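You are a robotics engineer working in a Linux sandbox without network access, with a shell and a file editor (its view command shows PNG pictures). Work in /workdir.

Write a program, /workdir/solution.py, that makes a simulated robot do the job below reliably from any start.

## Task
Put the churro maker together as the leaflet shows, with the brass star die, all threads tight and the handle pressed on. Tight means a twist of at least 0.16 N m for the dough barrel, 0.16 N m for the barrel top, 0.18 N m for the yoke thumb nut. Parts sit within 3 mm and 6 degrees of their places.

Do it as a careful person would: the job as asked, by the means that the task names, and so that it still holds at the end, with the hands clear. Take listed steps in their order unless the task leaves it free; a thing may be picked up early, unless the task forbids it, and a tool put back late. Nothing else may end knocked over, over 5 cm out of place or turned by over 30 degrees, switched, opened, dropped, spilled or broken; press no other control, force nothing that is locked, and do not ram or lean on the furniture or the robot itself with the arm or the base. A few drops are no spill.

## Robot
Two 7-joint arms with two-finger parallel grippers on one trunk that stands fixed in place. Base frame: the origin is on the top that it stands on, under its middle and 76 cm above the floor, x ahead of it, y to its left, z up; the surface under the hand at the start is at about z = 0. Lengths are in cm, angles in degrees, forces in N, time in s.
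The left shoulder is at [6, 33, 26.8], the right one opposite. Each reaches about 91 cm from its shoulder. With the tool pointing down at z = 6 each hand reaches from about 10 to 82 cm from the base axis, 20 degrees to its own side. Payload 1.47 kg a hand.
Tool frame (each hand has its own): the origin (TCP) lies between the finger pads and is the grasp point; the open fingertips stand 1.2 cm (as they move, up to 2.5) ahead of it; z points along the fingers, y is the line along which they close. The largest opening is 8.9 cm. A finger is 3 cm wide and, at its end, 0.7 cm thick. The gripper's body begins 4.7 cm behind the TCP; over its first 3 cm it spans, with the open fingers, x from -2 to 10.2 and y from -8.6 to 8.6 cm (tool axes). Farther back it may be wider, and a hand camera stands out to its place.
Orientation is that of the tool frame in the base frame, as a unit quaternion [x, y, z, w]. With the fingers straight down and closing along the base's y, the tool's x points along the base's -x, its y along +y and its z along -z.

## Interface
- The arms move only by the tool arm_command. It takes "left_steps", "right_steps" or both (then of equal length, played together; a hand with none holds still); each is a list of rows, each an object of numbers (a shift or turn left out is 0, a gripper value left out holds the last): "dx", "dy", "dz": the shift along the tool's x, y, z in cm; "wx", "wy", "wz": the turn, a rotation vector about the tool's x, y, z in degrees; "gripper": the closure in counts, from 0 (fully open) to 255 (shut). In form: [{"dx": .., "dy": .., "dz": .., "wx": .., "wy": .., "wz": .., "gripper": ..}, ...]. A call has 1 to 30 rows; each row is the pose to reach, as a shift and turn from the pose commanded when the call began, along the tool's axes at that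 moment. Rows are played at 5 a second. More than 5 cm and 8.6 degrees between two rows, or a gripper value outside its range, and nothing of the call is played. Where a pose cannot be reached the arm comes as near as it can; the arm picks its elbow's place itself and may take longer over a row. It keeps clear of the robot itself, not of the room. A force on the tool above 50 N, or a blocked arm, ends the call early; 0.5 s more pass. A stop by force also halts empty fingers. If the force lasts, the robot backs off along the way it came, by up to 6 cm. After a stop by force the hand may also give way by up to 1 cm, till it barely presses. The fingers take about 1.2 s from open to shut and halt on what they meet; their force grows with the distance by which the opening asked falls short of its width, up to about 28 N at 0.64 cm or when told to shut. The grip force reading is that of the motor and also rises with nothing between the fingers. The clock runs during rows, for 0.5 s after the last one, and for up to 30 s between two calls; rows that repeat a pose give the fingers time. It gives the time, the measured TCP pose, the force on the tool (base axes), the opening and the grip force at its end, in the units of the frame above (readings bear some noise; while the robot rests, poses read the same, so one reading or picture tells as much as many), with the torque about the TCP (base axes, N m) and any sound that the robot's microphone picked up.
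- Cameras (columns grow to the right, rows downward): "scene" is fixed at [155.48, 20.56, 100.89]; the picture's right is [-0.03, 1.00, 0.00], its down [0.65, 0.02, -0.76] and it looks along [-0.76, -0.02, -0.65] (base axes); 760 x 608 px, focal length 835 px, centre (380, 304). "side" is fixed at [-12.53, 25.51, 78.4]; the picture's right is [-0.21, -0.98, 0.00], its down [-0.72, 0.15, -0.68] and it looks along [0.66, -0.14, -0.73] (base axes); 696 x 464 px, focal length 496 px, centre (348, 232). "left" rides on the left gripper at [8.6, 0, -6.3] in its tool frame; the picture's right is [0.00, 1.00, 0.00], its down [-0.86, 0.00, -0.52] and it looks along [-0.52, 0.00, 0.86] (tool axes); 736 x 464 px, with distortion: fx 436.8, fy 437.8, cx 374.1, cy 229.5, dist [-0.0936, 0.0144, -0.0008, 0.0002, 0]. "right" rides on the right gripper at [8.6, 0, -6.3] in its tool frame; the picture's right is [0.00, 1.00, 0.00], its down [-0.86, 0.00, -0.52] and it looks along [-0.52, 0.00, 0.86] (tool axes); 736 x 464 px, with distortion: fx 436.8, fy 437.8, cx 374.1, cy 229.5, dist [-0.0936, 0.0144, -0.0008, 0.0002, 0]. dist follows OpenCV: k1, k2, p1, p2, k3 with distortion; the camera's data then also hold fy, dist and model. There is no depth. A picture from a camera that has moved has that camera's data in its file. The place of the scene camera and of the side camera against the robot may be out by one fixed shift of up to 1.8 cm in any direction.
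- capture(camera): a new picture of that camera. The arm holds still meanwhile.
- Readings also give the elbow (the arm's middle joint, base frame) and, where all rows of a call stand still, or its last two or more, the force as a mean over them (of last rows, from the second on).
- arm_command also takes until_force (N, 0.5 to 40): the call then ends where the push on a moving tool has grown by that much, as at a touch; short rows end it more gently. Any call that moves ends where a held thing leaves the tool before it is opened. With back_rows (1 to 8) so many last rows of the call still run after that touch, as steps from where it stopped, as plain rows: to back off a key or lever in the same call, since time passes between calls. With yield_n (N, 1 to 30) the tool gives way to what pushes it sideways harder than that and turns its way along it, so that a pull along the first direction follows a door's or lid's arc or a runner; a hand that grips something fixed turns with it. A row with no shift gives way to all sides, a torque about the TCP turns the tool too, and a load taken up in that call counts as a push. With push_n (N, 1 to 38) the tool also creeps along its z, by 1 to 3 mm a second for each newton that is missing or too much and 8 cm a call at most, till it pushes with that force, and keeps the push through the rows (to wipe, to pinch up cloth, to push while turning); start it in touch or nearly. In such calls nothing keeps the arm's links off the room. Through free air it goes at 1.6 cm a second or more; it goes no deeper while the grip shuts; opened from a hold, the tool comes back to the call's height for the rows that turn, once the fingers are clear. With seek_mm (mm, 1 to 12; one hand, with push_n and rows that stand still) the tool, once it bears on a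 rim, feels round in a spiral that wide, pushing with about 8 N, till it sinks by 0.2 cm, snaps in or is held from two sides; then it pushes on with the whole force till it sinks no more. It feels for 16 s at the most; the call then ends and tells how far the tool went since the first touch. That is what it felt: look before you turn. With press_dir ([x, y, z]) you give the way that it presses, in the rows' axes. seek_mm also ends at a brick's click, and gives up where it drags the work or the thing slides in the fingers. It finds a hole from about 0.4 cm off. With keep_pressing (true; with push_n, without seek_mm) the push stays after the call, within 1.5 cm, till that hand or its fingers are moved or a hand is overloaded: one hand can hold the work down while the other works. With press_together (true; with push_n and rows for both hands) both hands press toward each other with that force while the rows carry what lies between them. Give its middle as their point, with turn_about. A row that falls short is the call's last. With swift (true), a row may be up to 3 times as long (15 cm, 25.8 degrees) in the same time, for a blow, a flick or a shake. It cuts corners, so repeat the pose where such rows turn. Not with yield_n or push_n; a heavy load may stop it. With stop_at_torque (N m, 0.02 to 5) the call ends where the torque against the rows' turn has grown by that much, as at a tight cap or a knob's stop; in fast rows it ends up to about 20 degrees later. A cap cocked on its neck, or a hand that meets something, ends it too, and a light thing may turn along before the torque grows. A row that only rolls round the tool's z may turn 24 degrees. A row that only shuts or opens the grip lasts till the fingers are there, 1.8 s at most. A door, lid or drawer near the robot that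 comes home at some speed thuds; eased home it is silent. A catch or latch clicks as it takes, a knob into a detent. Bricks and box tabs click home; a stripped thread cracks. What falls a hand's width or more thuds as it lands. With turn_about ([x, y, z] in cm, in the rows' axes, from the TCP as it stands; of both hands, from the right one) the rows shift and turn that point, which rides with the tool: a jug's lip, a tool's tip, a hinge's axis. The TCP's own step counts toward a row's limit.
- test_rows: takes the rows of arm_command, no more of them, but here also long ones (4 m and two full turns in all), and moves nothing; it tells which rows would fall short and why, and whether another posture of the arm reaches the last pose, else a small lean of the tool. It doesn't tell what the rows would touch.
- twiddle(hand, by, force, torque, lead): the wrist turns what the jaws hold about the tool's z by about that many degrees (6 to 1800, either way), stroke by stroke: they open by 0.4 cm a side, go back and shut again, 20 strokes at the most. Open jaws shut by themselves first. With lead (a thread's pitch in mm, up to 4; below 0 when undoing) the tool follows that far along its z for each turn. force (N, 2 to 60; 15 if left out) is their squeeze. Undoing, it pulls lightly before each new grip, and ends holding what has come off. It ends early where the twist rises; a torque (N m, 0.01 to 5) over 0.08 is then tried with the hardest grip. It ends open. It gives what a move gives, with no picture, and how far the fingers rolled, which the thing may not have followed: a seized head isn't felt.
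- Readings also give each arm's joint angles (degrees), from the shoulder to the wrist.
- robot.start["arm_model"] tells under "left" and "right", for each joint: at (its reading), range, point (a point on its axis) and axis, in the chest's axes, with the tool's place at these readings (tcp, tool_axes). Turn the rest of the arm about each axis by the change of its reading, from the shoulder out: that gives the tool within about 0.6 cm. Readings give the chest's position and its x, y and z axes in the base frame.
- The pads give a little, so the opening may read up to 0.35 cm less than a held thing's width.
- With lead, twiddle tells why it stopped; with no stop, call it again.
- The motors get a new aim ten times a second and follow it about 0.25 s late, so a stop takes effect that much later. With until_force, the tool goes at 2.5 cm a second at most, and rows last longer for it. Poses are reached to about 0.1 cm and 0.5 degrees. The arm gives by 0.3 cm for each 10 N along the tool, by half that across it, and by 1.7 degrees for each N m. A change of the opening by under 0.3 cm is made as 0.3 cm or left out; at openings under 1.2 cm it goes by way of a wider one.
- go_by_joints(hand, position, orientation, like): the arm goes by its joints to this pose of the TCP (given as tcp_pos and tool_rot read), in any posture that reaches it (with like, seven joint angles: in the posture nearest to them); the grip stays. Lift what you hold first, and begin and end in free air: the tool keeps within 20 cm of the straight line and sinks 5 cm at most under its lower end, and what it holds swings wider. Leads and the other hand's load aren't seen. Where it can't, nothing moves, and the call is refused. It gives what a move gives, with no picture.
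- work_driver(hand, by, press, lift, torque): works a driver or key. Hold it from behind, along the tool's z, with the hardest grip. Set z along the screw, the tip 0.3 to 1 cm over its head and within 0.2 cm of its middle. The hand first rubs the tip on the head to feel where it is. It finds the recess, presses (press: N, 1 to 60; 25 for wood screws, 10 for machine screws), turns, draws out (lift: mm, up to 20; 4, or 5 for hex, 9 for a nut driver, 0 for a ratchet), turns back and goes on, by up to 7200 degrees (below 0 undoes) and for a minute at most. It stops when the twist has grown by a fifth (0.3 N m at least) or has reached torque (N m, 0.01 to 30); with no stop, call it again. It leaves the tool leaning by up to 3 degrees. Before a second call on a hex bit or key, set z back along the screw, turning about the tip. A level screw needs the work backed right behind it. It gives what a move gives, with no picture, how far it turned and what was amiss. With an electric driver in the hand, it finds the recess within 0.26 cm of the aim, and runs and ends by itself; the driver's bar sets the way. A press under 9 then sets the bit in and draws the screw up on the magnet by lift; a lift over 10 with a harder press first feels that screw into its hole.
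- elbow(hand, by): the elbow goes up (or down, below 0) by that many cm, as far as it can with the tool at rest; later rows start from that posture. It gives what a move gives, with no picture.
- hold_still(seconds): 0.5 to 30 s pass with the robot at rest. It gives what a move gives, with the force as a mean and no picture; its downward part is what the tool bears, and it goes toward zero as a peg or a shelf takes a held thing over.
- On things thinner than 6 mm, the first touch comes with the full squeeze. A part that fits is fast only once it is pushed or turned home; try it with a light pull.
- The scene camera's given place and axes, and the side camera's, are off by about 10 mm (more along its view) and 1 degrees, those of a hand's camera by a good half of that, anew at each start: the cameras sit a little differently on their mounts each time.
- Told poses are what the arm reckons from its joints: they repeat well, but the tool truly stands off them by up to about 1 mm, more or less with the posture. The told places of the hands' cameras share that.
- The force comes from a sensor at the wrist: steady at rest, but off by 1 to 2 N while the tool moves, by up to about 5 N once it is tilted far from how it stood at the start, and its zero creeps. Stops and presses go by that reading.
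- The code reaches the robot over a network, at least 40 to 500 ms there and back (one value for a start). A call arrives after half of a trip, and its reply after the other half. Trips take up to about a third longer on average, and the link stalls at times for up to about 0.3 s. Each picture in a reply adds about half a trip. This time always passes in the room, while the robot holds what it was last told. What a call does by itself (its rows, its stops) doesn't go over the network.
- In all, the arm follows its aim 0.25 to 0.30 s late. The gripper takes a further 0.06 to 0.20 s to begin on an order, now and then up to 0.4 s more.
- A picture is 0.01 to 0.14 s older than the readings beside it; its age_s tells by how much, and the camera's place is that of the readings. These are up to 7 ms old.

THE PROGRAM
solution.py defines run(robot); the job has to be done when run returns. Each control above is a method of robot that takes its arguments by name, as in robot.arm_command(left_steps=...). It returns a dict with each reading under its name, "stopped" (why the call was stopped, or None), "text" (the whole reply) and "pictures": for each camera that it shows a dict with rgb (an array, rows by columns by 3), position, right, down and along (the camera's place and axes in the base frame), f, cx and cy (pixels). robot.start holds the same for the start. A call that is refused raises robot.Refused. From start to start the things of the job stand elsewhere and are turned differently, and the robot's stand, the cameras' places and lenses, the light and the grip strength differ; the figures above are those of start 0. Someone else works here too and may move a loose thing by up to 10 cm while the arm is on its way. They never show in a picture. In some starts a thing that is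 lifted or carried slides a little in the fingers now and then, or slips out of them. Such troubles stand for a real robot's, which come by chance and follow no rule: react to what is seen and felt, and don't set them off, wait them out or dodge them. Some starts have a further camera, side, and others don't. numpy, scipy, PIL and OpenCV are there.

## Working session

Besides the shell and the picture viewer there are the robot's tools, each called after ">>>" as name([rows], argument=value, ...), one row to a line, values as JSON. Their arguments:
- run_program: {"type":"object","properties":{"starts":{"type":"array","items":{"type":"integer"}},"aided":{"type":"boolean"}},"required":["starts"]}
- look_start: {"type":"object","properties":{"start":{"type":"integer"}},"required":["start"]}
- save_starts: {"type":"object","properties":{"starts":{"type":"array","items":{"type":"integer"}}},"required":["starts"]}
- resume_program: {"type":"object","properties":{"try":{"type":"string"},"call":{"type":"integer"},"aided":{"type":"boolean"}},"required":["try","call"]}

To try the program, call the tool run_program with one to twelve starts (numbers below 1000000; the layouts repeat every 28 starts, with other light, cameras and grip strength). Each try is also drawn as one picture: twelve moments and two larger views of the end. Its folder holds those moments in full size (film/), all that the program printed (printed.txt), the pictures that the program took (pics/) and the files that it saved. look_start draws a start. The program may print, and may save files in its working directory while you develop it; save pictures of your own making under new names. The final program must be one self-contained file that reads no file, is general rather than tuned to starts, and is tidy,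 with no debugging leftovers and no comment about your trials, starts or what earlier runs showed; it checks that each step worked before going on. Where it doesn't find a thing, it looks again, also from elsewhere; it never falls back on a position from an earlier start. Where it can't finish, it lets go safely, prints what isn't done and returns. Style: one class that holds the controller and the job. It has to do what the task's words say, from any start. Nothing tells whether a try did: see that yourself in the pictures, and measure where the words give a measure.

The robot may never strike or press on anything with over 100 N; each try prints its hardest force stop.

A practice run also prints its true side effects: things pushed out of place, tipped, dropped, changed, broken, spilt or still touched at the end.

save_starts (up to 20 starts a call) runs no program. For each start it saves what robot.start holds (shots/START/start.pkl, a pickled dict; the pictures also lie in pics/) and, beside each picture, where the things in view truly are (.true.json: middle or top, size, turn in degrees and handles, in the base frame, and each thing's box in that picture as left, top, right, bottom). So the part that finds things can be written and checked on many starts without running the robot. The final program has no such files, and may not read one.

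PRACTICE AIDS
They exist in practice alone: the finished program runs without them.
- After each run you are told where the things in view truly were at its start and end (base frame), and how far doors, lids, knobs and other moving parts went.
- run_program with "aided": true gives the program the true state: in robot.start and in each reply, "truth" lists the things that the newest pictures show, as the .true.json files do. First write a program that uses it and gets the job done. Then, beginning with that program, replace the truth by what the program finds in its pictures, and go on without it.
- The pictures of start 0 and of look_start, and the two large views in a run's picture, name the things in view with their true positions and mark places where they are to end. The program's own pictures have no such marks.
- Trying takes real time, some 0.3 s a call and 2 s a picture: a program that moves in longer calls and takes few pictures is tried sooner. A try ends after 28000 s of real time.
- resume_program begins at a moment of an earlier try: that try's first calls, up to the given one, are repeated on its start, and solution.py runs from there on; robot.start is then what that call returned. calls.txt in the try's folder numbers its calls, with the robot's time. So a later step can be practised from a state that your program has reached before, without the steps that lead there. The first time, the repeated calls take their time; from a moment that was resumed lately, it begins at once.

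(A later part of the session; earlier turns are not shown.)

```bash
cd /workdir && cat src/a_geometry.py src/b_things.py src/c_robot.py
```

```text
"""Puts the churro maker together as its leaflet shows.

Every thing is modelled as a few tubes and boxes. The same models serve to find the things in the
pictures, to plan grasps and ways that keep clear, and to check each step.
Lengths are in cm and angles in degrees; poses are 4 x 4 matrices in the base frame.
"""
from contextlib import suppress
from copy import copy
from functools import lru_cache
from itertools import product
from types import SimpleNamespace as Record

import cv2
import numpy as np
from numpy.lib.stride_tricks import sliding_window_view
from scipy.optimize import least_squares
from scipy.spatial import Delaunay
from scipy.spatial.transform import Rotation

X, Y, Z = np.eye(3)
FLAT = X + Y
BLUE, RED, BRASS, WHITE, STEEL, ORANGE, WOOD, DARK = range(8)


# ---------------------------------------------------------------- poses and solids

def norm(v):
    return np.linalg.norm(v, axis=-1)


def unit(v):
    return v / (norm(v)[..., None] + 1e-12)


def ramp(value, zero, one):
    return np.clip((value - zero) / (one - zero), 0, 1)


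def shift(by):
    pose = np.eye(4)
    pose[:3, 3] = by
    return pose


def turn(vector):
    pose = np.eye(4)
    pose[:3, :3] = cv2.Rodrigues(np.radians(vector, dtype=float))[0]
    return pose


def turn_of(pose):
    return Rotation.from_matrix(pose[..., :3, :3]).as_rotvec(degrees=True)


def inverse(pose):
    return np.linalg.inv(pose)


def apply(pose, points):
    """Carries points by one pose, or by each of a stack of poses."""
    if pose.ndim == 2:
        return points @ pose[:3, :3].T + pose[:3, 3]
    return points @ pose[:, :3, :3].transpose(0, 2, 1) + pose[:, None, :3, 3]


def angle_between(a, b):
    return np.degrees(np.arccos(np.clip((unit(a) * unit(b)).sum(-1), -1, 1)))


def heading(v):
    return np.degrees(np.arctan2(v[..., 1], v[..., 0]))


def wrap(angle, period=360):
    return (angle + period / 2) % period - period / 2


def tilt_of(pose):
    return angle_between(pose[..., :3, 2], Z)


def turned(pose, vector, point):
    """The pose turned about a point, both given in the base frame."""
    return shift(point) @ turn(vector) @ shift(-point) @ pose


def levelled(pose, point=0 * Z):
    """The pose set upright about one of its own points."""
    return turned(pose, unit(np.cross(pose[:3, 2], Z)) * tilt_of(pose), apply(pose, point))


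def disc(middle, radius, step):
    """A grid of points on the table around middle."""
    ticks = np.arange(-(radius // step), radius // step + 1) * step
    offsets = np.array(list(product(ticks, ticks, [0])))
    return middle * FLAT + offsets[norm(offsets) <= radius]


def tube(inner, outer, bottom, top, colour, x=0.0):
    return x, inner, outer, bottom, top, colour


def box(x, y, z, colour):
    return x[0], y[0], z[0], x[1], y[1], z[1], colour


def distance(solid, points):
    """Signed distance from a solid to points given in its own frame."""
    near = np.full(points.shape[:-1], np.inf)
    for x, inner, outer, bottom, top, _ in solid.tubes:
        radius = np.hypot(points[..., 0] - x, points[..., 1])
        across = np.maximum(radius - outer, inner - radius) if inner else radius - outer
        along = np.maximum(points[..., 2] - top, bottom - points[..., 2])
        outside = np.hypot(np.maximum(across, 0), np.maximum(along, 0))
        near = np.minimum(near, outside + np.minimum(np.maximum(across, along), 0))
    for corners in solid.boxes:
        beyond = np.maximum(corners[:3] - points, points - corners[3:6])
        near = np.minimum(near, norm(np.maximum(beyond, 0)) + np.minimum(beyond.max(-1), 0))
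    return near


def cast(solid, eye, rays, skin=0.0):
    """How far each unit ray goes till it meets the solid, shrunk by skin, and the colour there."""
    rays = np.where(abs(rays) < 1e-9, 1e-9, rays)
    hits = []
    if len(solid.tubes):
        x, inner, outer, bottom, top, _ = solid.tubes.T[:, :, None]
        low, high = (bottom + skin - eye[2]) / rays[:, 2], (top - skin - eye[2]) / rays[:, 2]
        flat = rays[:, 0] ** 2 + rays[:, 1] ** 2
        nearest = -((eye[0] - x) * rays[:, 0] + eye[1] * rays[:, 1]) / flat
        miss = (eye[0] - x) ** 2 + eye[1] ** 2 - flat * nearest ** 2
        wall = np.sqrt(np.maximum((outer - skin) ** 2 - miss, 0) / flat)
        bore = np.sqrt(np.maximum((inner + skin * (inner > 0)) ** 2 - miss, 0) / flat)
        enter = np.maximum(np.minimum(low, high), nearest - wall)
        enter = np.where(abs(enter - nearest) < bore, nearest + bore, enter)
        leave = np.minimum(np.maximum(low, high), nearest + wall)
        hits.append(np.where((enter < leave) & (enter > 0), enter, np.inf))
    if len(solid.boxes):
        low = (solid.boxes[:, :3, None] + skin - eye[:, None]) / rays.T
        high = (solid.boxes[:, 3:6, None] - skin - eye[:, None]) / rays.T
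        enter, leave = np.minimum(low, high).max(1), np.maximum(low, high).min(1)
        hits.append(np.where((enter < leave) & (enter > 0), enter, np.inf))
    hits = np.vstack(hits)
    return hits.min(0), solid.colours[hits.argmin(0)]


def bare_solid(tubes=(), boxes=()):
    tubes, boxes = np.array(tubes, float).reshape(-1, 6), np.array(boxes, float).reshape(-1, 7)
    return Record(tubes=tubes, boxes=boxes, colours=np.r_[tubes[:, 5], boxes[:, 6]].astype(int),
                  centre=np.zeros(3), radius=np.inf)


def make_solid(tubes=(), boxes=(), step=0.3):
    """A solid with points along its edges and round walls."""
    def line(a, b):
        count = max(int(norm(b - a) / step), 1)
        share = (np.arange(count)[:, None] + 0.5) / count
        return np.c_[a + share * (b - a), np.tile(unit(b - a), (count, 1))]

    solid = bare_solid(tubes, boxes)
    edges, walls = [], []
    for x, inner, outer, bottom, top, _ in solid.tubes:
        for radius, z in product([r for r in (inner, outer) if r], (bottom, top)):
            a = np.linspace(0, 2 * np.pi, max(int(2 * np.pi * radius / step), 10), endpoint=False)
            edges.append(np.c_[x + radius * np.cos(a), radius * np.sin(a), z + 0 * a,
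                               -np.sin(a), np.cos(a), 0 * a])
        walls += [(x, outer, z) for z in np.arange(bottom + step / 2, top - step / 3, step)]
    for corners in solid.boxes:
        for a, axis in product(product(*corners[:6].reshape(2, 3).T), range(3)):
            if a[axis] == corners[axis]:
                edges.append(line(np.array(a), np.where(np.arange(3) == axis, corners[3:6], a)))
    edges = np.unique(np.vstack(edges).round(4), axis=0)
    solid.cloud = edges[:, :3]
    # A true edge has material in one or in three of the four quarters around it.
    up = np.where(abs(edges[:, 5:]) > 0.9, X, Z)
    side = np.cross(edges[:, 3:], up)
    filled = sum(distance(solid, edges[:, :3] + 0.02 * (i * up + j * side)) < 0
                 for i, j in product((-1, 1), repeat=2))
    solid.edges = edges[filled % 2 == 1]
    solid.walls = np.array(walls).reshape(-1, 3)
    solid.centre = (solid.cloud.min(0) + solid.cloud.max(0)).round(1) / 2
    solid.radius = norm(solid.cloud - solid.centre).max()
    solid.height = solid.cloud[:, 2].max()
    solid.filling = filling_of(solid, max(0.7, 2 * step))
    return solid


def filling_of(solid, step):
    """Points all through a solid, at most step apart."""
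    def ticks(low, high):
        return np.linspace(low, high, int(np.ceil((high - low) / step)) + 1)

    points = [point for corners in solid.boxes for point in product(*map(ticks, corners[:3], corners[3:6]))]
    for x, inner, outer, bottom, top, _ in solid.tubes:
        for radius, z in product(np.arange(outer, inner, -step), ticks(bottom, top)):
            angles = ticks(0, 2 * np.pi * radius)[1:] / radius
            points += [(x + radius * np.cos(a), radius * np.sin(a), z) for a in angles]
    return np.array(points)


def clearance(centres, radii, obstacles):
    """The least gap, up to 5 cm, between each set of balls (N x M x 3) and the (solid, pose) pairs."""
    gaps = np.full(centres.shape[:2], 5.0)
    radii = np.broadcast_to(radii, gaps.shape)
    for solid, pose in obstacles:
        offset = centres - apply(pose, solid.centre)
        near = np.einsum("nmk,nmk->nm", offset, offset) < (solid.radius + radii + 5) ** 2
        if near.any():
            gap = distance(solid, apply(inverse(pose), centres[near])) - radii[near]
            gaps[near] = np.minimum(gaps[near], gap)
    return gaps.min(1)


# ---------------------------------------------------------------- the things

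STUD_X = 6.2
BOARD_TOP = 0.9
FLOORS = (BOARD_TOP, 0.0, 1.6)    # parts lie on a board, on the table or on a board's pedestal
STAND_FLOORS = (1.9, 7.6)    # its plate and the yoke
LOOSE = [2, 2, 0.7, 12, 12, 20]    # how far a fit may stray: shifts along, then turns about x, y, z
LEVEL = [2, 2, 0.03, 0.1, 0.1, 10]

STAND = make_solid(
    [tube(3.03, 3.34, 1.8, 2.05, BLUE)]
    + [t for x in (-STUD_X, STUD_X) for t in (tube(0, 0.7, 1.8, 6.6, BLUE, x), tube(0, 0.3, 6.6, 8.6, STEEL, x))],
    [box((-9.42, 9.42), (-6.92, 6.92), (0.08, 1.72), BLUE)], step=0.4)
SAUCER = make_solid([tube(0, 2.9, 0, 0.3, WHITE), tube(2.72, 2.9, 0.3, 1.6, WHITE)])
YOKE = make_solid(
    [tube(1.23, 2.9, 0, 1.0, STEEL), tube(2.3, 2.5, 1.0, 1.8, STEEL)]
    + [tube(0, 0.35, -0.03, 1.03, DARK, x) for x in (-STUD_X, STUD_X)],
    [box(x, (-1.4, 1.4), (0, 1.0), STEEL) for x in ((-7.6, -2.4), (2.4, 7.6))])
NUT = make_solid([tube(0.3, 0.68, 0, 1.1, BRASS), tube(0.3, 1.27, 1.1, 2.2, BRASS)], step=0.15)
STAR_DIE, PLAIN_DIE = (
    make_solid([tube(0.5, 0.8, 0, 1.55, colour), tube(0.5, 2.2, 1.55, 2.83, colour),
                tube(0.5, 1.58, 2.83, 3.15, colour)], step=0.25) for colour in (BRASS, WHITE))
GASKET = make_solid([tube(1.65, 2.2, 0, 0.45, RED)], step=0.25)
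BARREL = make_solid([tube(2.55, 2.86, 0, 1.6, STEEL), tube(2.0, 2.86, 1.6, 2.3, STEEL),
                     tube(2.0, 2.33, 2.3, 11, STEEL)])
PLUNGER = make_solid([tube(0, 1.93, 0, 1.45, WHITE), tube(0, 0.58, 1.45, 13.35, STEEL),
                      tube(0, 0.38, 13.35, 14.55, STEEL)], step=0.25)
TOP = make_solid([tube(2.4, 2.8, 0, 1.1, BLUE), tube(0.65, 2.8, 1.1, 1.6, BLUE),
                  tube(0.65, 1.08, 1.6, 2.22, BLUE)], step=0.25)
HANDLE = make_solid(boxes=[box((-5.5, 5.5), (-1.07, 1.07), (0, 1.8), ORANGE),
                           box((-5.5, 5.5), (-0.6, 0.6), (1.0, 2.22), ORANGE)])
BOARD = make_solid(boxes=[box((-10, 10), (-16.5, 16.5), (0, BOARD_TOP), WOOD)], step=1.0)
LEAFLET = make_solid(boxes=[box((-21, 21), (0, 29.7), (-0.2, 0), WHITE),
                            box((10.3, 19.6), (1.2, 7.7), (0, 0.08), BLUE)], step=1.0)
LEAFLET_AND_PROP = make_solid(boxes=[box((-21.7, 21.7), (low, high), (-depth, 0.8), WHITE)
                                     for low, high, depth in ((-1, 30.5, 2), (2, 24, 7), (5, 16, 15))], step=5)
# The boards' holders: the solid, its place from a board's middle (to any side) and what may cover it.
HOLDERS = [(make_solid([tube(1.2, 1.85, 0, 1.5, WOOD)]), (5, 11), ("star die", "plain die")),
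           (make_solid([tube(2.1, 2.5, 0, 0.5, WOOD)]), (5, 11), ("plunger",)),
           (make_solid([tube(0, 1.8, 0, 0.7, WOOD)]), (5, 1), ("gasket",))]


def rests(*groups):
    """Turns in which a thing may lie: each group is a tilt, a range of headings and their step."""
    return [turn(a * Z) @ turn(tilt) for tilt, span, step in groups for a in range(0, span, step)]


def make_kind(name, solid, colour, spot, size, usual, unusual=(), floors=FLOORS, slack=LOOSE, hull=None):
    """A kind of thing; it shows a patch of the colour, size cm in radius, about the point spot."""
    return Record(name=name, solid=solid, colour=colour, spot=np.array(spot, float), size=size, floors=floors,
                  usual=rests(*usual), unusual=rests(*unusual), slack=slack, hull=hull or solid)


UPRIGHT, UPTURNED, ON_EDGE = (0 * X, 1, 1), (180 * X, 1, 1), (90 * Y, 360, 20)
KINDS = {kind.name: kind for kind in [
    make_kind("stand", STAND, BLUE, 1.7 * Z, 7.0, [(0 * X, 180, 10)], floors=[0.08], slack=LEVEL),
    make_kind("board", BOARD, WOOD, BOARD_TOP * Z, 10.0, [(0 * X, 180, 6)], floors=[0.0], slack=LEVEL),
    make_kind("leaflet", LEAFLET, BLUE, [15, 4.5, 0], 4.0, [(60 * X, 360, 5)], floors=[0.5], slack=LEVEL,
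              hull=LEAFLET_AND_PROP),
    make_kind("gasket", GASKET, RED, 0.4 * Z, 2.6, [UPRIGHT], [(25 * Y, 360, 45)]),
    make_kind("barrel top", TOP, BLUE, 1.5 * Z, 2.8, [UPRIGHT, (15 * Y, 360, 60), UPTURNED], [ON_EDGE]),
    make_kind("drip saucer", SAUCER, WHITE, 0.8 * Z, 2.9, [UPRIGHT], [UPTURNED, (20 * Y, 360, 45), ON_EDGE]),
    make_kind("star die", STAR_DIE, BRASS, 2.4 * Z, 2.2, [UPRIGHT, (48 * Y, 360, 20)], [UPTURNED, ON_EDGE]),
    make_kind("plain die", PLAIN_DIE, WHITE, 2.7 * Z, 2.2, [UPRIGHT], [(48 * Y, 360, 30)]),
    make_kind("handle", HANDLE, ORANGE, 1.8 * Z, 2.0, [(0 * X, 180, 6)],
              [(90 * X, 360, 8), (180 * X, 180, 8), ON_EDGE]),
    make_kind("thumb nut", NUT, BRASS, 1.7 * Z, 1.3, [UPRIGHT, (62 * Y, 360, 30), (90 * Y, 360, 30), UPTURNED]),
    make_kind("plunger", PLUNGER, WHITE, 1.2 * Z, 1.9, [UPRIGHT, (98 * Y, 360, 6)]),
    make_kind("yoke", YOKE, STEEL, 1.0 * Z, 2.9, [(0 * X, 180, 6)], [(180 * X, 180, 6), (75 * X, 360, 10)]),
    make_kind("barrel", BARREL, STEEL, 5.0 * Z, 3.0, [UPRIGHT, (93 * Y, 360, 10)], [UPTURNED]),
]}


def band(width, bottom, top, x=0.0, is_round=True, cost=0.0, y=0.0, margin=0.2):
    """A place to grip a part: the fingers close across an upright line, a margin inside their pads' edges."""
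    return Record(width=width, bottom=bottom, top=top, x=x, y=y, is_round=is_round, cost=cost, margin=margin)


BANDS = {
    "drip saucer": [band(5.8, 0, 1.6)],
    "yoke": [band(5.8, 0, 1.0)] + [band(2.8, 0, 1.0, x, False, 0.6) for x in (-4.7, 4.7)],
    "thumb nut": [band(2.55, 1.1, 2.2)],
    "star die": [band(4.4, 1.55, 2.8)],
    "gasket": [band(0.65, -0.15, 0.45, y=1.88, margin=0)],    # its wall, between the fingertips' corners
    "barrel": [band(4.7, 8, 11), band(4.7, 5, 8)],
    "plunger": [band(1.2, 10.6, 13.4), band(1.2, 6.5, 9.5), band(1.2, 3, 6)],
    "barrel top": [band(5.6, 0, 1.6)],
    "handle": [band(2.2, 0, 1.8, x, False, abs(x) / 3) for x in (0, -3, 3)],
}


def make_step(name, mate, seat, inside, hover, x=0.0, pitch=0.0, tight=0.0, is_round=True):
    """A step of the leaflet. The heights are those of the part's bottom: seat when it is home, inside
    when it has surely gone onto its mate, hover when it is clear above it, rest before it is screwed."""
    return Record(name=name, mate=mate, seat=seat, inside=inside, hover=hover, x=x, pitch=pitch, tight=tight,
                  is_round=is_round, rest=seat + (THREAD_LENGTH if pitch else 0))


THREAD_LENGTH = 0.6
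STEPS = [
    make_step("drip saucer", "stand", 1.8, 2.0, 3.2),
    make_step("yoke", "stand", 6.6, 7.2, 9.6, is_round=False),
    make_step("thumb nut", "stand", 7.6, 8.42, 9.6, -STUD_X, pitch=0.1, tight=0.18),
    make_step("thumb nut", "stand", 7.6, 8.42, 9.6, STUD_X, pitch=0.1, tight=0.18),
    make_step("star die", "yoke", 6.15, 6.7, 9.3),
    make_step("gasket", "star die", 9.05, 9.7, 10.7),
    make_step("barrel", "yoke", 7.7, 8.6, 10.3, pitch=0.2, tight=0.16),
    make_step("plunger", "barrel", 9.55, 10.5, 19.7),
    make_step("barrel top", "plunger", 17.7, 18.55, 25.0, pitch=0.2, tight=0.16),
    make_step("handle", "plunger", 23.0, 23.6, 25.0, is_round=False),
]

# ---------------------------------------------------------------- the robot's own shape

FULL_OPENING = 8.9
CAMERA = shift([8.6, 0, -6.3]) @ turn(-31.1 * Y) @ turn(90 * Z)    # in the tool frame
POINT_DOWN = turn(180 * X)
JOINT_STEP = np.array([1.5, 1.5, 2, 2, 3, 3, 7])    # each moves some part of the hand by about 1.5 cm


def tip_ahead(opening):
    """How far the fingertips stand ahead of the TCP: they swing on links 5.5 cm long."""
    return np.sqrt(5.5 ** 2 - (opening / 2 - 0.9) ** 2) - 3.0


def finger_solid(opening):
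    """The fingers, a little oversize, as they hide things from the hand's camera."""
    half, tip = opening / 2, tip_ahead(opening)
    blocks = [(1.7, -0.12, 0.85, tip - 4.2, tip + 0.15), (1.2, 0.0, 1.5, tip - 4.2, tip - 0.3),
              (2.0, 0.1, 2.1, tip - 6.0, tip - 3.7), (1.3, 1.0, 4.2, tip - 9.0, tip - 4.2)]
    return bare_solid(boxes=[box((-x, x), sorted((s * (half + a), s * (half + b))), (z0, z1), DARK)
                             for x, a, b, z0, z1 in blocks for s in (-1, 1)])


@lru_cache(maxsize=None)
def gripper_balls(opening):
    """Balls (x, y, z, radius) in the tool frame that fill the gripper and its camera."""
    half, tip = opening / 2, tip_ahead(opening)
    side = [(x, half + 0.33, tip - z, 0.33)
            for x, z in product((-1.25, -0.62, 0, 0.62, 1.25), (0.3, 1.0, 1.8, 2.7, 3.6))]
    side += [(x, half + 0.75, tip - z, 0.5) for x, z in product((-0.45, 0.45), (1.1, 2.0, 2.9))]
    side += [(x, half + 1.1 + k * (0.9 - half), tip - 4.6 - k * (tip + 3), 0.8)
             for x, k in product((-1.05, 0, 1.05), (0, 0.25, 0.5))]
    side += [(0, half + 2.4, tip - 5.9, 1.2), (0, half / 2 + 5.2, -6.8, 1.3), (0, 5.5, -8.8, 1.6)]
    side += [(0, 1.0, -6.6, 2.0), (0, 3.0, -6.7, 2.1), (0, 2.3, -9.5, 3.1), (0, 1.2, -13, 3.9)]
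    side += [(8.9, 0.9, -7.2, 1.8), (9.9, 0.7, -8.8, 1.9)]
    middle = [(7.2, 0, -9.8, 1.3), (5.0, 0, -11, 1.4), (-4.2, 0, -9.8, 2.2), (-4.2, 0, -12, 2.2)]
    return np.array(side + [(x, -y, z, r) for x, y, z, r in side] + middle)


def make_arm(model, chest):
    axis = unit(np.array(model["axis"], float))
    return Record(at=np.array(model["at"], float), limits=np.array(model["range"], float).T, axis=axis,
                  cross=np.array([np.cross(np.eye(3), a) for a in axis]),
                  point=np.vstack([model["point"], model["tcp"]]) + chest,
                  tool=np.array(model["tool_axes"], float).T)


def forward(arm, joints):
    """Tool poses, joint places and joint axes for a stack of postures."""
    count = len(joints)
    angles = np.radians(joints - arm.at)[:, :, None, None]
    turns = np.eye(3) + np.sin(angles) * arm.cross + (1 - np.cos(angles)) * (arm.cross @ arm.cross)
    points, axes = np.empty((count, 7, 3)), np.empty((count, 7, 3))
    rotation, place = np.eye(3), arm.point[0]
    for i in range(7):
        points[:, i], axes[:, i] = place, rotation @ arm.axis[i]
        rotation = rotation @ turns[:, i]
        place = place + rotation @ (arm.point[i + 1] - arm.point[i])
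    tools = np.tile(np.eye(4), (count, 1, 1))
    tools[:, :3, :3], tools[:, :3, 3] = rotation @ arm.tool, place
    return tools, points, axes


def solve(arm, tools):
    """Postures with the elbow up for a stack of tool poses, and which of them reach."""
    offset = tools[:, :3, 3] - 20 * tools[:, :3, 2] - arm.point[0]
    joints = np.tile([0.0, 10, 0, 100, 0, 60, 0], (len(tools), 1))
    joints[:, 0] = heading(offset) * arm.axis[0, 2]
    low, high = arm.limits + [[6], [-6]]
    low[[1, 2, 3, 4, 6]] = -42, -50, 28, -120, -1e4    # the upper arm never leans far back
    high[[2, 4, 6]] = 50, 120, 1e4
    ease = np.array([1, 1, 0.3, 1, 0.8, 1, 2])
    now, _, axes = forward(arm, joints)
    joints[:, 6] = np.degrees(np.arctan2((np.cross(now[:, :3, 0], tools[:, :3, 0]) * axes[:, 6]).sum(1)
                                         + (np.cross(now[:, :3, 1], tools[:, :3, 1]) * axes[:, 6]).sum(1),
                                         (now[:, :3, :2] * tools[:, :3, :2]).sum((1, 2))))
    for step in range(26):
        if step < 18:
            joints[:, [2, 4]] *= 0.75
        now, points, axes = forward(arm, joints)
        error = np.c_[(tools - now)[:, :3, 3] / 20,
                      np.radians(turn_of(tools[:, :3, :3] @ now[:, :3, :3].transpose(0, 2, 1)))]
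        rates = np.concatenate([np.cross(axes, now[:, None, :3, 3] - points) / 20, axes], 2) * ease[:, None]
        gram = rates.transpose(0, 2, 1) @ rates + 1e-3 * np.eye(6)
        change = np.degrees(rates @ np.linalg.solve(gram, error[..., None]))[..., 0] * ease
        change *= 30 / np.maximum(abs(change).max(1, keepdims=True), 30)
        joints = np.clip(joints + change, low, high)
    joints[:, 6] = wrap(joints[:, 6])
    return joints, (norm(error) < 0.005) & (abs(joints[:, 6]) < 166)


def body_balls(arm, joints, riders):
    """Centres and radii of balls that fill the arm, with riders: balls given in the tool frame."""
    tools, points, _ = forward(arm, joints)
    balls = np.vstack([(0, 0, -20, 4.5), (0, 0, -25, 4.5), *riders])
    links = [(1, 2, np.linspace(0.35, 1, 5), 6.0), (3, 4, np.linspace(0, 1, 9), 6.0),
             (4, 6, np.linspace(0.3, 1, 3), 4.6)]
    centres = [points[:, a, None] + k[:, None] * (points[:, b] - points[:, a])[:, None] for a, b, k, _ in links]
    radii = [np.full(len(k), radius) for _, _, k, radius in links]
    return np.concatenate([apply(tools, balls[:, :3])] + centres, 1), np.concatenate([balls[:, 3]] + radii)


def awkwardness(joints):
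    """A cost for a stretched or folded arm and for a twisted, straight or wound-up wrist."""
    return (ramp(joints[:, 3], 60, 30) + ramp(joints[:, 3], 155, 175) + ramp(joints[:, 1], -25, -45)
            + abs(joints[:, 4]) / 90 + ramp(joints[:, 5], 25, 0) + ramp(abs(joints[:, 6]), 130, 170))


def make_row(values=(), opening=None):
    row = dict(zip(("dx", "dy", "dz", "wx", "wy", "wz"), map(float, values)))
    if opening is not None:
        row["gripper"] = float(255 * ramp(opening, FULL_OPENING, 0))
    return row



# ---------------------------------------------------------------- grasps

SPARE = 1.2    # how much wider than a part the fingers open
SPINS = 24
FINE_PLACES = list(product((0, -1, 1), (0.5, *np.linspace(0, 1, 12))))


@lru_cache(maxsize=None)
def grasps_of(name):
    """Tool poses in a part's frame and their costs, by band, lean, fine place and spin about its axis."""
    leans = np.arange(-165, 181, 15)
    spins = np.array([turn(a * Z) for a in np.arange(SPINS) * 360 / SPINS])
    poses = np.empty((len(BANDS[name]), len(leans), len(FINE_PLACES), SPINS, 4, 4))
    costs = np.full(poses.shape[:4], np.inf)
    for index in np.ndindex(poses.shape[:3]):
        grip, lean, (aside, share) = BANDS[name][index[0]], leans[index[1]], FINE_PLACES[index[2]]
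        length, tip, reach = grip.top - grip.bottom, tip_ahead(grip.width), 1.4 - 2.5 * grip.margin
        depth = 0.2 - length / 2 + share * (length + 0.3)
        line = np.linspace([grip.x, grip.y, grip.bottom], [grip.x, grip.y, grip.top], 30)
        pose = shift(line.mean(0)) @ turn(lean * Y) @ POINT_DOWN @ shift([aside * reach, 0, depth - tip])
        poses[index] = spins @ pose
        x, _, z = apply(inverse(pose), line).T
        margin = grip.margin * (0.4 + abs(np.sin(np.radians(lean))))
        covered = length * np.mean(np.minimum(1.5 - abs(x), tip - z) > margin)
        if covered > 0.2:
            cost = grip.cost + 0.15 * abs(aside) + 1.5 * ramp(covered, min(0.9 * length, 2.2), 0.2) ** 2 + 0.1 * share
            costs[index][::1 if grip.is_round else SPINS // 2] = cost
    for grip, pose, cost in zip(BANDS[name], poses, costs):
        usable, balls = np.isfinite(cost), gripper_balls(grip.width)
        gaps = clearance(apply(pose[usable], balls[:, :3]), balls[:, 3] + 0.3 * (balls[:, 3] > 1),
                         [(KINDS[name].solid, np.eye(4))])
        cost[usable] += np.where(gaps < -0.05, np.inf, 0)
    return poses, costs


def standoff(solid, grasp):
    """The shift back along the tool that takes the fingertips clear of a part."""
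    x, _, z = apply(inverse(grasp), solid.cloud).T
    return shift(-max(4.5 - z[abs(x) < 4].min(initial=0), 5.5) * Z)
```

```bash
cd /workdir && cat src/d_vision.py src/e_find.py
```

```text
# ---------------------------------------------------------------- seeing

DIRECTIONS = 8
SURE, LIKELY = 0.48, 0.33    # scores of a fit


def make_view(picture, mount=None, fingers=()):
    """A picture ready for use; mount is the shared correction to a hand camera's told place."""
    told = np.eye(4)
    told[:3] = np.c_[picture["right"], picture["down"], picture["along"], picture["position"]]
    image = cv2.GaussianBlur(np.asarray(picture["rgb"], np.float32), (0, 0), 0.7)
    dist = picture.get("dist")
    return Record(image=image, size=np.array(image.shape[1::-1]), told=told, fingers=list(fingers), maps={},
                  mount=np.eye(4) if mount is None else mount,
                  focal=np.array([picture["f"], picture.get("fy") or picture["f"]]),
                  middle=np.array([picture["cx"], picture["cy"]]), dist=np.zeros(5) if dist is None else dist)


def eye_of(view):
    return view.told @ view.mount


def project(view, points):
    """Pixels of points in the base frame; those far outside the picture land far outside, too."""
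    eye = eye_of(view)
    local = (points - eye[:3, 3]) @ eye[:3, :3]
    x, y = np.clip(local[..., :2] / np.maximum(local[..., 2:], 1e-3), -1.4, 1.4).T
    k1, k2, p1, p2, k3 = view.dist
    r2 = x * x + y * y
    gain = 1 + r2 * (k1 + r2 * (k2 + r2 * k3)) + 2 * (p1 * y + p2 * x)
    return np.array([x * gain + p2 * r2, y * gain + p1 * r2]).T * view.focal + view.middle


def in_picture(view, pixels, border=4):
    return ((pixels > border) & (pixels < view.size - 1 - border)).all(-1)


def hidden(eye, points, screens):
    """Which points lie behind any of the (solid, pose) pairs."""
    behind = np.zeros(len(points), bool)
    rays, lengths = unit(points - eye), norm(points - eye)
    for solid, pose in screens:
        offset = apply(pose, solid.centre) - eye
        near = ~behind & ((rays @ offset) ** 2 > offset @ offset - solid.radius ** 2)
        if near.any():
            reach, _ = cast(solid, (eye - pose[:3, 3]) @ pose[:3, :3], rays[near] @ pose[:3, :3], 0.02)
            behind[near] = reach < lengths[near]
    return behind


def sees(view, points, screens=()):
    shown = in_picture(view, project(view, points))
    shown[shown] = ~hidden(eye_of(view)[:3, 3], points[shown], view.fingers + list(screens))
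    return shown


def colour_maps(view):
    """For each of the models' colours, how well each pixel matches it (0 to 255)."""
    if "colours" not in view.maps:
        hue, sat, value = cv2.split(cv2.cvtColor(cv2.blur(view.image, (3, 3)) / 255, cv2.COLOR_RGB2HSV))
        hue = wrap(hue)
        view.maps["colours"] = (255 * np.array([
            ramp(abs(hue + 150), 45, 25) * ramp(sat, 0.05, 0.2) * ramp(value, 0.05, 0.15),
            ramp(abs(hue), 15, 9) * ramp(sat, 0.4, 0.6) * ramp(value, 0.2, 0.35),
            ramp(hue + 45 * sat, 62, 70) * ramp(hue, 100, 70) * ramp(sat, 0.2, 0.35),
            ramp(sat, 0.42, 0.28) * ramp(value, 0.35, 0.6),
            ramp(sat, 0.52, 0.25) * ramp(value, 0.1, 0.3),
            ramp(abs(hue - 23), 8, 4) * ramp(sat + 0.45 * value, 0.8, 0.93),
            ramp(abs(hue - 35), 11, 7) * ramp(sat, 0.25, 0.4) * ramp(value, 0.3, 0.5),
            ramp(value, 0.5, 0.2)])).astype(np.uint8)
    return view.maps["colours"]


def search_maps(view, level):
    """Edge strength by direction, then the colour maps, all shrunk by the factor level."""
    if "edges" not in view.maps:
        gx, gy = (cv2.Sobel(view.image, -1, *order, scale=1 / 8) for order in ((1, 0), (0, 1)))
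        xx, yy, xy = (cv2.blur(np.einsum("ijk,ijk->ij", a, b), (3, 3)) for a, b in ((gx, gx), (gy, gy), (gx, gy)))
        size = np.hypot(xx - yy, 2 * xy) + 1e-6
        strength = np.sqrt(size)
        strength = np.maximum(strength - 0.8 * cv2.blur(strength, (7, 7)), 0) / (view.image.max(2) + 40)
        strength = 255 * strength / (strength + 0.015)
        view.maps["edges"] = np.array([
            strength * np.maximum(((xx - yy) * np.cos(a) + 2 * xy * np.sin(a)) / size, 0) ** 2
            for a in np.arange(DIRECTIONS, dtype=np.float32) * 2 * np.pi / DIRECTIONS]).astype(np.uint8)
    if level not in view.maps:
        spread = np.ones((level | 1, level | 1), np.uint8)
        layers = [cv2.dilate(m, spread) for m in view.maps["edges"]] + list(colour_maps(view))
        view.maps[level] = np.array([cv2.blur(m, spread.shape)[::level, ::level] for m in layers])
    return view.maps[level]


def trace(solid, pose, view, screens=(), most=400):
    """The solid's edges as the view shows them: points, pixels and the directions across them."""
    eye = eye_of(view)[:3, 3]
    local = (eye - pose[:3, 3]) @ pose[:3, :3]
    x, radius, z = solid.walls.T
    bearing = np.arctan2(local[1], local[0] - x)
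    half = np.arccos(np.minimum(radius / (np.hypot(local[0] - x, local[1]) + 1e-9), 1))
    edges = np.vstack([solid.edges] + [
        np.array([x + radius * np.cos(a), radius * np.sin(a), z, 0 * z, 0 * z, 1 + 0 * z]).T[half > 0]
        for a in (bearing - half, bearing + half)])
    edges = edges[~hidden(local, edges[:, :3], [(solid, np.eye(4))])]
    edges = edges[::len(edges) // most + 1]
    points, along = apply(pose, edges[:, :3]), edges[:, 3:] @ pose[:3, :3].T
    pixels = project(view, points)
    shown = in_picture(view, pixels) & ~hidden(eye, points, view.fingers + list(screens))
    points, along, pixels = points[shown], along[shown], pixels[shown]
    tangent = unit(project(view, points + 0.01 * along) - pixels)
    across = np.cross(unit(points - eye), along)
    return Record(points=points, pixels=pixels, normal=tangent[:, ::-1] * [-1, 1], across=unit(across),
                  weight=norm(across), share=shown.sum() / max(len(shown), 1))


def flanks(solid, pose, view, edges, by):
    """Pixels to both sides of the edges, the model's colour there, and whether they lie on it."""
    eye = eye_of(view)[:3, 3]
    sides = np.array([-by, by])[:, None, None]
    rays = unit(unit(edges.points - eye) + sides / view.focal[0] * edges.across).reshape(-1, 3)
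    reach, colour = cast(solid, (eye - pose[:3, 3]) @ pose[:3, :3], rays @ pose[:3, :3])
    on, colour = np.isfinite(reach).reshape(2, -1), colour.reshape(2, -1)
    return edges.pixels + sides * edges.normal, np.where(on, colour, colour[::-1]), on


def nearest_edges(view, edges, reach):
    """How many pixels across each model edge the picture has one, and how clear that is."""
    steps = np.arange(-reach - 1, reach + 1.01, 0.5)
    line = edges.pixels[:, None] + steps[:, None] * edges.normal[:, None]
    aside = 1.5 * edges.normal[:, None, ::-1] * [1, -1]
    strips = [cv2.remap(view.image, (line + k * aside).astype(np.float32), None, cv2.INTER_LINEAR,
                        borderMode=cv2.BORDER_REPLICATE) for k in (-1, 0, 1)]
    mean = sum(strips) / 3
    rise = norm(mean[:, 2:] - mean[:, :-2])
    before, peak, after = rise[:, :-2], rise[:, 1:-1], rise[:, 2:]
    askew = norm(strips[2] - strips[0])[:, 2:-2] / 3
    contrast = np.maximum(peak - 1.5 * askew, 0) / (mean[:, 2:-2].max(2) + 40)
    clear = (peak > before) * (peak >= after) * contrast ** 2 / (contrast ** 2 + 0.03 ** 2)
    liking = clear * contrast ** 0.25 * np.exp(-(steps[2:-2] / reach) ** 2)
    best = np.arange(len(line)), liking.argmax(1)
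    bend = np.minimum(before[best] - 2 * peak[best] + after[best], -1e-6)
    return steps[2:-2][best[1]] + np.clip((before[best] - after[best]) / bend / 4, -0.5, 0.5), clear[best]


def edge_equations(solid, pose, view, reach, screens=()):
    """Weighted equations that draw the model's edges onto the picture's.

    The columns are: shift and turn of the solid about its centre (base axes), shift and turn of the
    camera (its own axes), and the miss.
    """
    edges = trace(solid, pose, view, screens, 150 if reach > 2 else 400)
    if len(edges.points) < 8:
        return np.zeros((0, 13))
    miss, clear = nearest_edges(view, edges, reach)
    gain = ((project(view, edges.points + 0.01 * edges.across) - edges.pixels) * edges.normal).sum(1) / 0.01
    rate, eye = edges.across * gain[:, None], eye_of(view)
    weight = np.sqrt(edges.weight * clear / (1 + (miss / max(0.6, reach / 3)) ** 2)) / max(1.5, reach)
    return weight[:, None] * np.c_[
        rate, np.radians(np.cross(edges.points - apply(pose, solid.centre), rate)),
        -rate @ eye[:3, :3], -np.radians(np.cross(edges.points - eye[:3, 3], rate)) @ eye[:3, :3], miss]


def refine(solid, pose, views, slack, reaches=(8, 5, 3, 2, 2), screens=(), mount=None):
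    """Fits a pose to the views' edges, and with it a camera's mount if one is given.

    slack tells how far the pose may stray: three shifts and three turns.
    """
    prior = pose
    hold = np.diag(1 / np.r_[slack, np.full(6, 1e-4 if mount is None else 0.5)])
    for reach in reaches:
        centre = apply(pose, solid.centre)
        strayed = np.r_[centre - apply(prior, solid.centre), turn_of(pose @ inverse(prior)),
                        np.zeros(6) if mount is None else np.r_[mount[:3, 3], turn_of(mount)]]
        rows = [np.c_[hold, -hold @ strayed]]
        for view in views:
            rows.append(edge_equations(solid, pose, view, reach, screens))
            rows[-1][:, 6:12] *= view.mount is mount
        rows = np.vstack(rows)
        change = np.linalg.solve(rows[:, :12].T @ rows[:, :12], rows[:, :12].T @ rows[:, 12])
        pose = shift(centre + change[:3]) @ turn(change[3:6]) @ shift(-centre) @ pose
        if mount is not None:
            mount[:] = mount @ shift(change[6:9]) @ turn(change[9:])
    return pose


def agreement(solid, pose, view, screens=(), blur=1.0):
    """How much of the solid the view shows, and how well its edges and its colours agree there."""
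    edges = trace(solid, pose, view, screens, 200)
    if len(edges.points) < 8:
        return 0.0, 0.0, 0.0
    miss, clear = nearest_edges(view, edges, 2 * blur)
    pixels, colour, on = flanks(solid, pose, view, edges, 2.5)
    column, row = np.rint(pixels).astype(int).transpose(2, 0, 1)
    match = colour_maps(view)[colour, row, column] / 255
    rim = on[0] != on[1]
    shape = np.average(clear * np.exp(-0.5 * (miss / blur) ** 2), weights=edges.weight * (1 + 2 * rim) + 1e-9)
    tint = (match * on).sum() / max(on.sum(), 1) - 0.5 * (match * ~on * rim).sum() / max(rim.sum(), 1)
    return edges.share ** 2, shape, tint


def score(solid, pose, views, screens=(), blur=1.0, doubt=0.5):
    """How sure it is, from 0 to 1, that the views show the solid in this pose."""
    share, shape, tint = np.array([agreement(solid, pose, view, screens, blur) for view in views]).reshape(-1, 3).T
    evidence = share.sum() + doubt
    return share @ shape / evidence * (0.3 + 0.7 * ramp(share @ tint / evidence, 0, 0.25))


def merit(solid, pose, views, screens=(), blur=1.0, doubt=0.5):
    """Ranks poses of one solid: of two that agree alike, the one that explains more edges is better."""
    extent = sum(trace(solid, pose, view, screens, 9999).weight.sum() for view in views)
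    return score(solid, pose, views, screens, blur, doubt) * extent ** 0.3


def scan(solid, pose, view, reach):
    """Slides the solid level by up to reach cm: the best match, and the pose that gives it."""
    centre = apply(pose, solid.centre)
    pixel, *beside = project(view, centre + np.array([0 * X, X, Y]))
    slope = (np.array(beside) - pixel).T
    scale = np.linalg.norm(slope, 2)
    level = int(np.clip(round(scale * max(0.12, solid.radius / 25)), 1, 8))
    edges = trace(solid, pose, view, most=90)
    if edges.share < 0.3:
        return 0.0, pose
    pixels, colour, on = flanks(solid, pose, view, edges, 1.5 + level)
    rim = on[0] != on[1]
    direction = np.rint(heading(edges.normal) * DIRECTIONS / 180).astype(int) % DIRECTIONS
    shape = edges.weight * (1 + 2 * rim)
    tint = on / max(on.sum(), 1) - 0.7 * ~on * rim / max(rim.sum(), 1)
    weights = np.r_[0.7 * shape / shape.sum(), 0.3 * tint.ravel()].astype(np.float32)
    layers = np.r_[direction, DIRECTIONS + colour.ravel()][weights != 0]
    cells = np.rint(np.vstack([edges.pixels, *pixels]) / level).astype(int)[weights != 0]
    span = int(reach * scale / level) + 1
    maps = search_maps(view, level)
    low, high = cells.min(0) - span, cells.max(0) + span + 1
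    before, after = np.maximum(-low, 0), np.maximum(high - maps.shape[:0:-1], 0)
    patch = np.pad(maps[:, low[1] + before[1]:high[1], low[0] + before[0]:high[0]],
                   [(0, 0), (before[1], after[1]), (before[0], after[0])], constant_values=40)
    column, row = (cells - cells.min(0)).T
    windows = sliding_window_view(patch, (2 * span + 1,) * 2, axis=(1, 2))[layers, row, column]
    match = np.einsum("i,ijk->jk", weights[weights != 0], windows) / 255
    offset = (np.array(np.unravel_index(match.argmax(), match.shape))[::-1] - span) * level
    return match.max(), shift(np.r_[np.linalg.lstsq(slope, offset)[0], 0]) @ pose


def likely_places(kind, views, middle, span):
    """Where, within span of middle, the views best show a patch of the kind's colour and size."""
    step = kind.size / 4
    ticks = np.arange(-span - 2 * kind.size, span + 2 * kind.size, step)
    grid = np.stack(np.meshgrid(middle[0] + ticks, middle[1] + ticks, kind.floors[0]), -1)[:, :, 0]
    grid[..., 2] += np.mean([apply(rest_pose(kind.solid, rest, 0 * Z), kind.spot)[2] for rest in kind.usual])
    total, seen = np.zeros(grid.shape[:2], np.float32), np.full(grid.shape[:2], 1.0, np.float32)
    for view in views:
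        shown = sees(view, grid.reshape(-1, 3)).reshape(seen.shape)
        total += shown * cv2.remap(colour_maps(view)[kind.colour], project(view, grid).astype(np.float32), None,
                                   cv2.INTER_LINEAR)
        seen += shown
    patch = cv2.GaussianBlur(total / seen, (0, 0), 2.6) - 0.9 * cv2.GaussianBlur(total / seen, (0, 0), 6)
    peaks = (patch == cv2.dilate(patch, np.ones((7, 7)))) & (patch > 3) & (norm((grid - middle)[..., :2]) < span)
    return grid[peaks][np.argsort(-patch[peaks])]


def rest_pose(solid, rest, ground):
    """The pose, turned by rest, in which the solid lies on the point ground with its centre above it."""
    centre = apply(rest, solid.centre)
    return shift(ground - [centre[0], centre[1], apply(rest, solid.cloud)[:, 2].min()]) @ rest


def best_views(views, point, radius, count, screens=()):
    """The views that show the surroundings of a point whole, large and from above."""
    around = point + radius * np.array([0 * X, X, -X, Y, -Y])
    worth = []
    for view in views:
        sight = eye_of(view)[:3, 3] - point
        shown = sees(view, around).mean() ** 2 * sees(view, around[:1] + Z, screens)[0]
        worth.append(shown * (1 + unit(sight)[2]) * view.focal[0] / norm(sight))
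    return [views[i] for i in np.argsort(worth)[::-1][:count] if worth[i] > 0.3 * max(worth)]


def fit_at(kind, views, place, turns, blur):
    """The pose, from among the turns, that best explains the views around a place."""
    solid, guesses, fits = kind.solid, [], []
    for view, rest in product(views[:2 if len(turns) < 45 else 1], turns):
        pose = rest_pose(solid, rest, kind.floors[0] * Z)
        pose = shift((place - apply(pose, kind.spot)) * FLAT) @ pose
        guesses.append(scan(solid, pose, view, 2 + 0.8 * kind.size) + (view,))
    guesses.sort(key=lambda guess: -guess[0])
    tilts = [tuple(guess[1][2, :3].round(2)) for guess in guesses]
    for i, (_, pose, view) in enumerate(guesses):
        if i < 3 or tilts[i] not in tilts[:i]:
            pose = refine(solid, pose, [view], kind.slack, (5, 3))
            sight = eye_of(view)[:3, 3] - apply(pose, solid.centre)
            lowest = apply(pose, solid.cloud)[:, 2].min()
            pose = max((shift(sight / sight[2] * (floor - lowest)) @ pose for floor in kind.floors),
                       key=lambda slid: score(solid, slid, views, blur=2.5))
            fits.append(refine(solid, pose, views, kind.slack, (8, 5, 3)))
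    return max(fits, key=lambda fit: merit(solid, fit, views, blur=1.5 * blur))


def overlaps(solid, pose, others):
    return clearance(apply(pose, solid.filling)[None], 0.0, others)[0] < -0.6


def fallen(solid, pose, others):
    """The pose in which a solid that sinks straight down first meets something."""
    poses = np.array([shift(-depth * Z) @ pose for depth in np.arange(0, 50, 0.15)])
    return poses[np.argmax(clearance(apply(poses, solid.filling), 0.0, others) < -0.02)]


def search(kind, views, middle, span, screens=(), turns=None, tries=20, wanted=1, blur=1.0):
    """Poses in which the views may show a thing of this kind, with their scores, the best first."""
    solid, found = kind.solid, []
    for place in likely_places(kind, views, middle, span):
        taken = [(solid, pose) for sureness, pose in found if sureness > SURE]
        if len(taken) >= wanted or not tries:
            break
        chosen = best_views(views, place, solid.radius, 4, screens)
        if not chosen or clearance(place[None, None], 0.0, taken)[0] < 0.3 * kind.size:
            continue
        tries -= 1
        pose = fit_at(kind, chosen, place, turns or kind.usual, blur)
        centre = apply(pose, solid.centre)
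        chosen = best_views(views, centre, solid.radius, 6)
        pose = refine(solid, pose, chosen, kind.slack, (5, 3, 2, 2), screens)
        sureness = score(solid, pose, chosen, screens, blur) * (0.5 if overlaps(solid, pose, screens) else 1)
        apart = [norm(apply(other, solid.centre) - centre) > kind.size for _, other in found]
        if all(far or sureness > fit[0] for far, fit in zip(apart, found)):
            found = [fit for far, fit in zip(apart, found) if far] + [(sureness, pose)]
    return sorted(found, key=lambda fit: -fit[0])


def best_fit(solid, guesses, views, screens=(), favour=1.05):
    """The score and pose of the best fit from (pose, slack) guesses; the first one is favoured."""
    poses = [refine(solid, pose, views, slack, (10, 6, 4, 3, 2, 2), screens) for pose, slack in guesses]
    best = max(poses, key=lambda pose: merit(solid, pose, views, screens, 1.5, 0.05) * favour ** (pose is poses[0]))
    return score(solid, best, views, screens, 1.5, 0.05), best


def fit_mount(mount, views, poses):
    """Sets a camera's mount so that the stand's poses, each from one view alone, become one."""
    points = STAND.cloud[::20]
    seen = np.array([project(view, apply(pose, points)) for view, pose in zip(views, poses)])

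    def placed(values):
        mount[:] = shift(values[:3]) @ turn(values[3:6])
        return shift([*values[6:8], 0]) @ turn(values[8] * Z)

    def misses(values):
        places = apply(placed(values), points)
        return np.r_[2 * values[:6], np.ravel([project(view, places) for view in views] - seen)]

    first = np.r_[np.zeros(6), poses[0][:2, 3], heading(poses[0][:, 0])]
    return refine(STAND, placed(least_squares(misses, first, loss="soft_l1").x), views, LEVEL, mount=mount)
```

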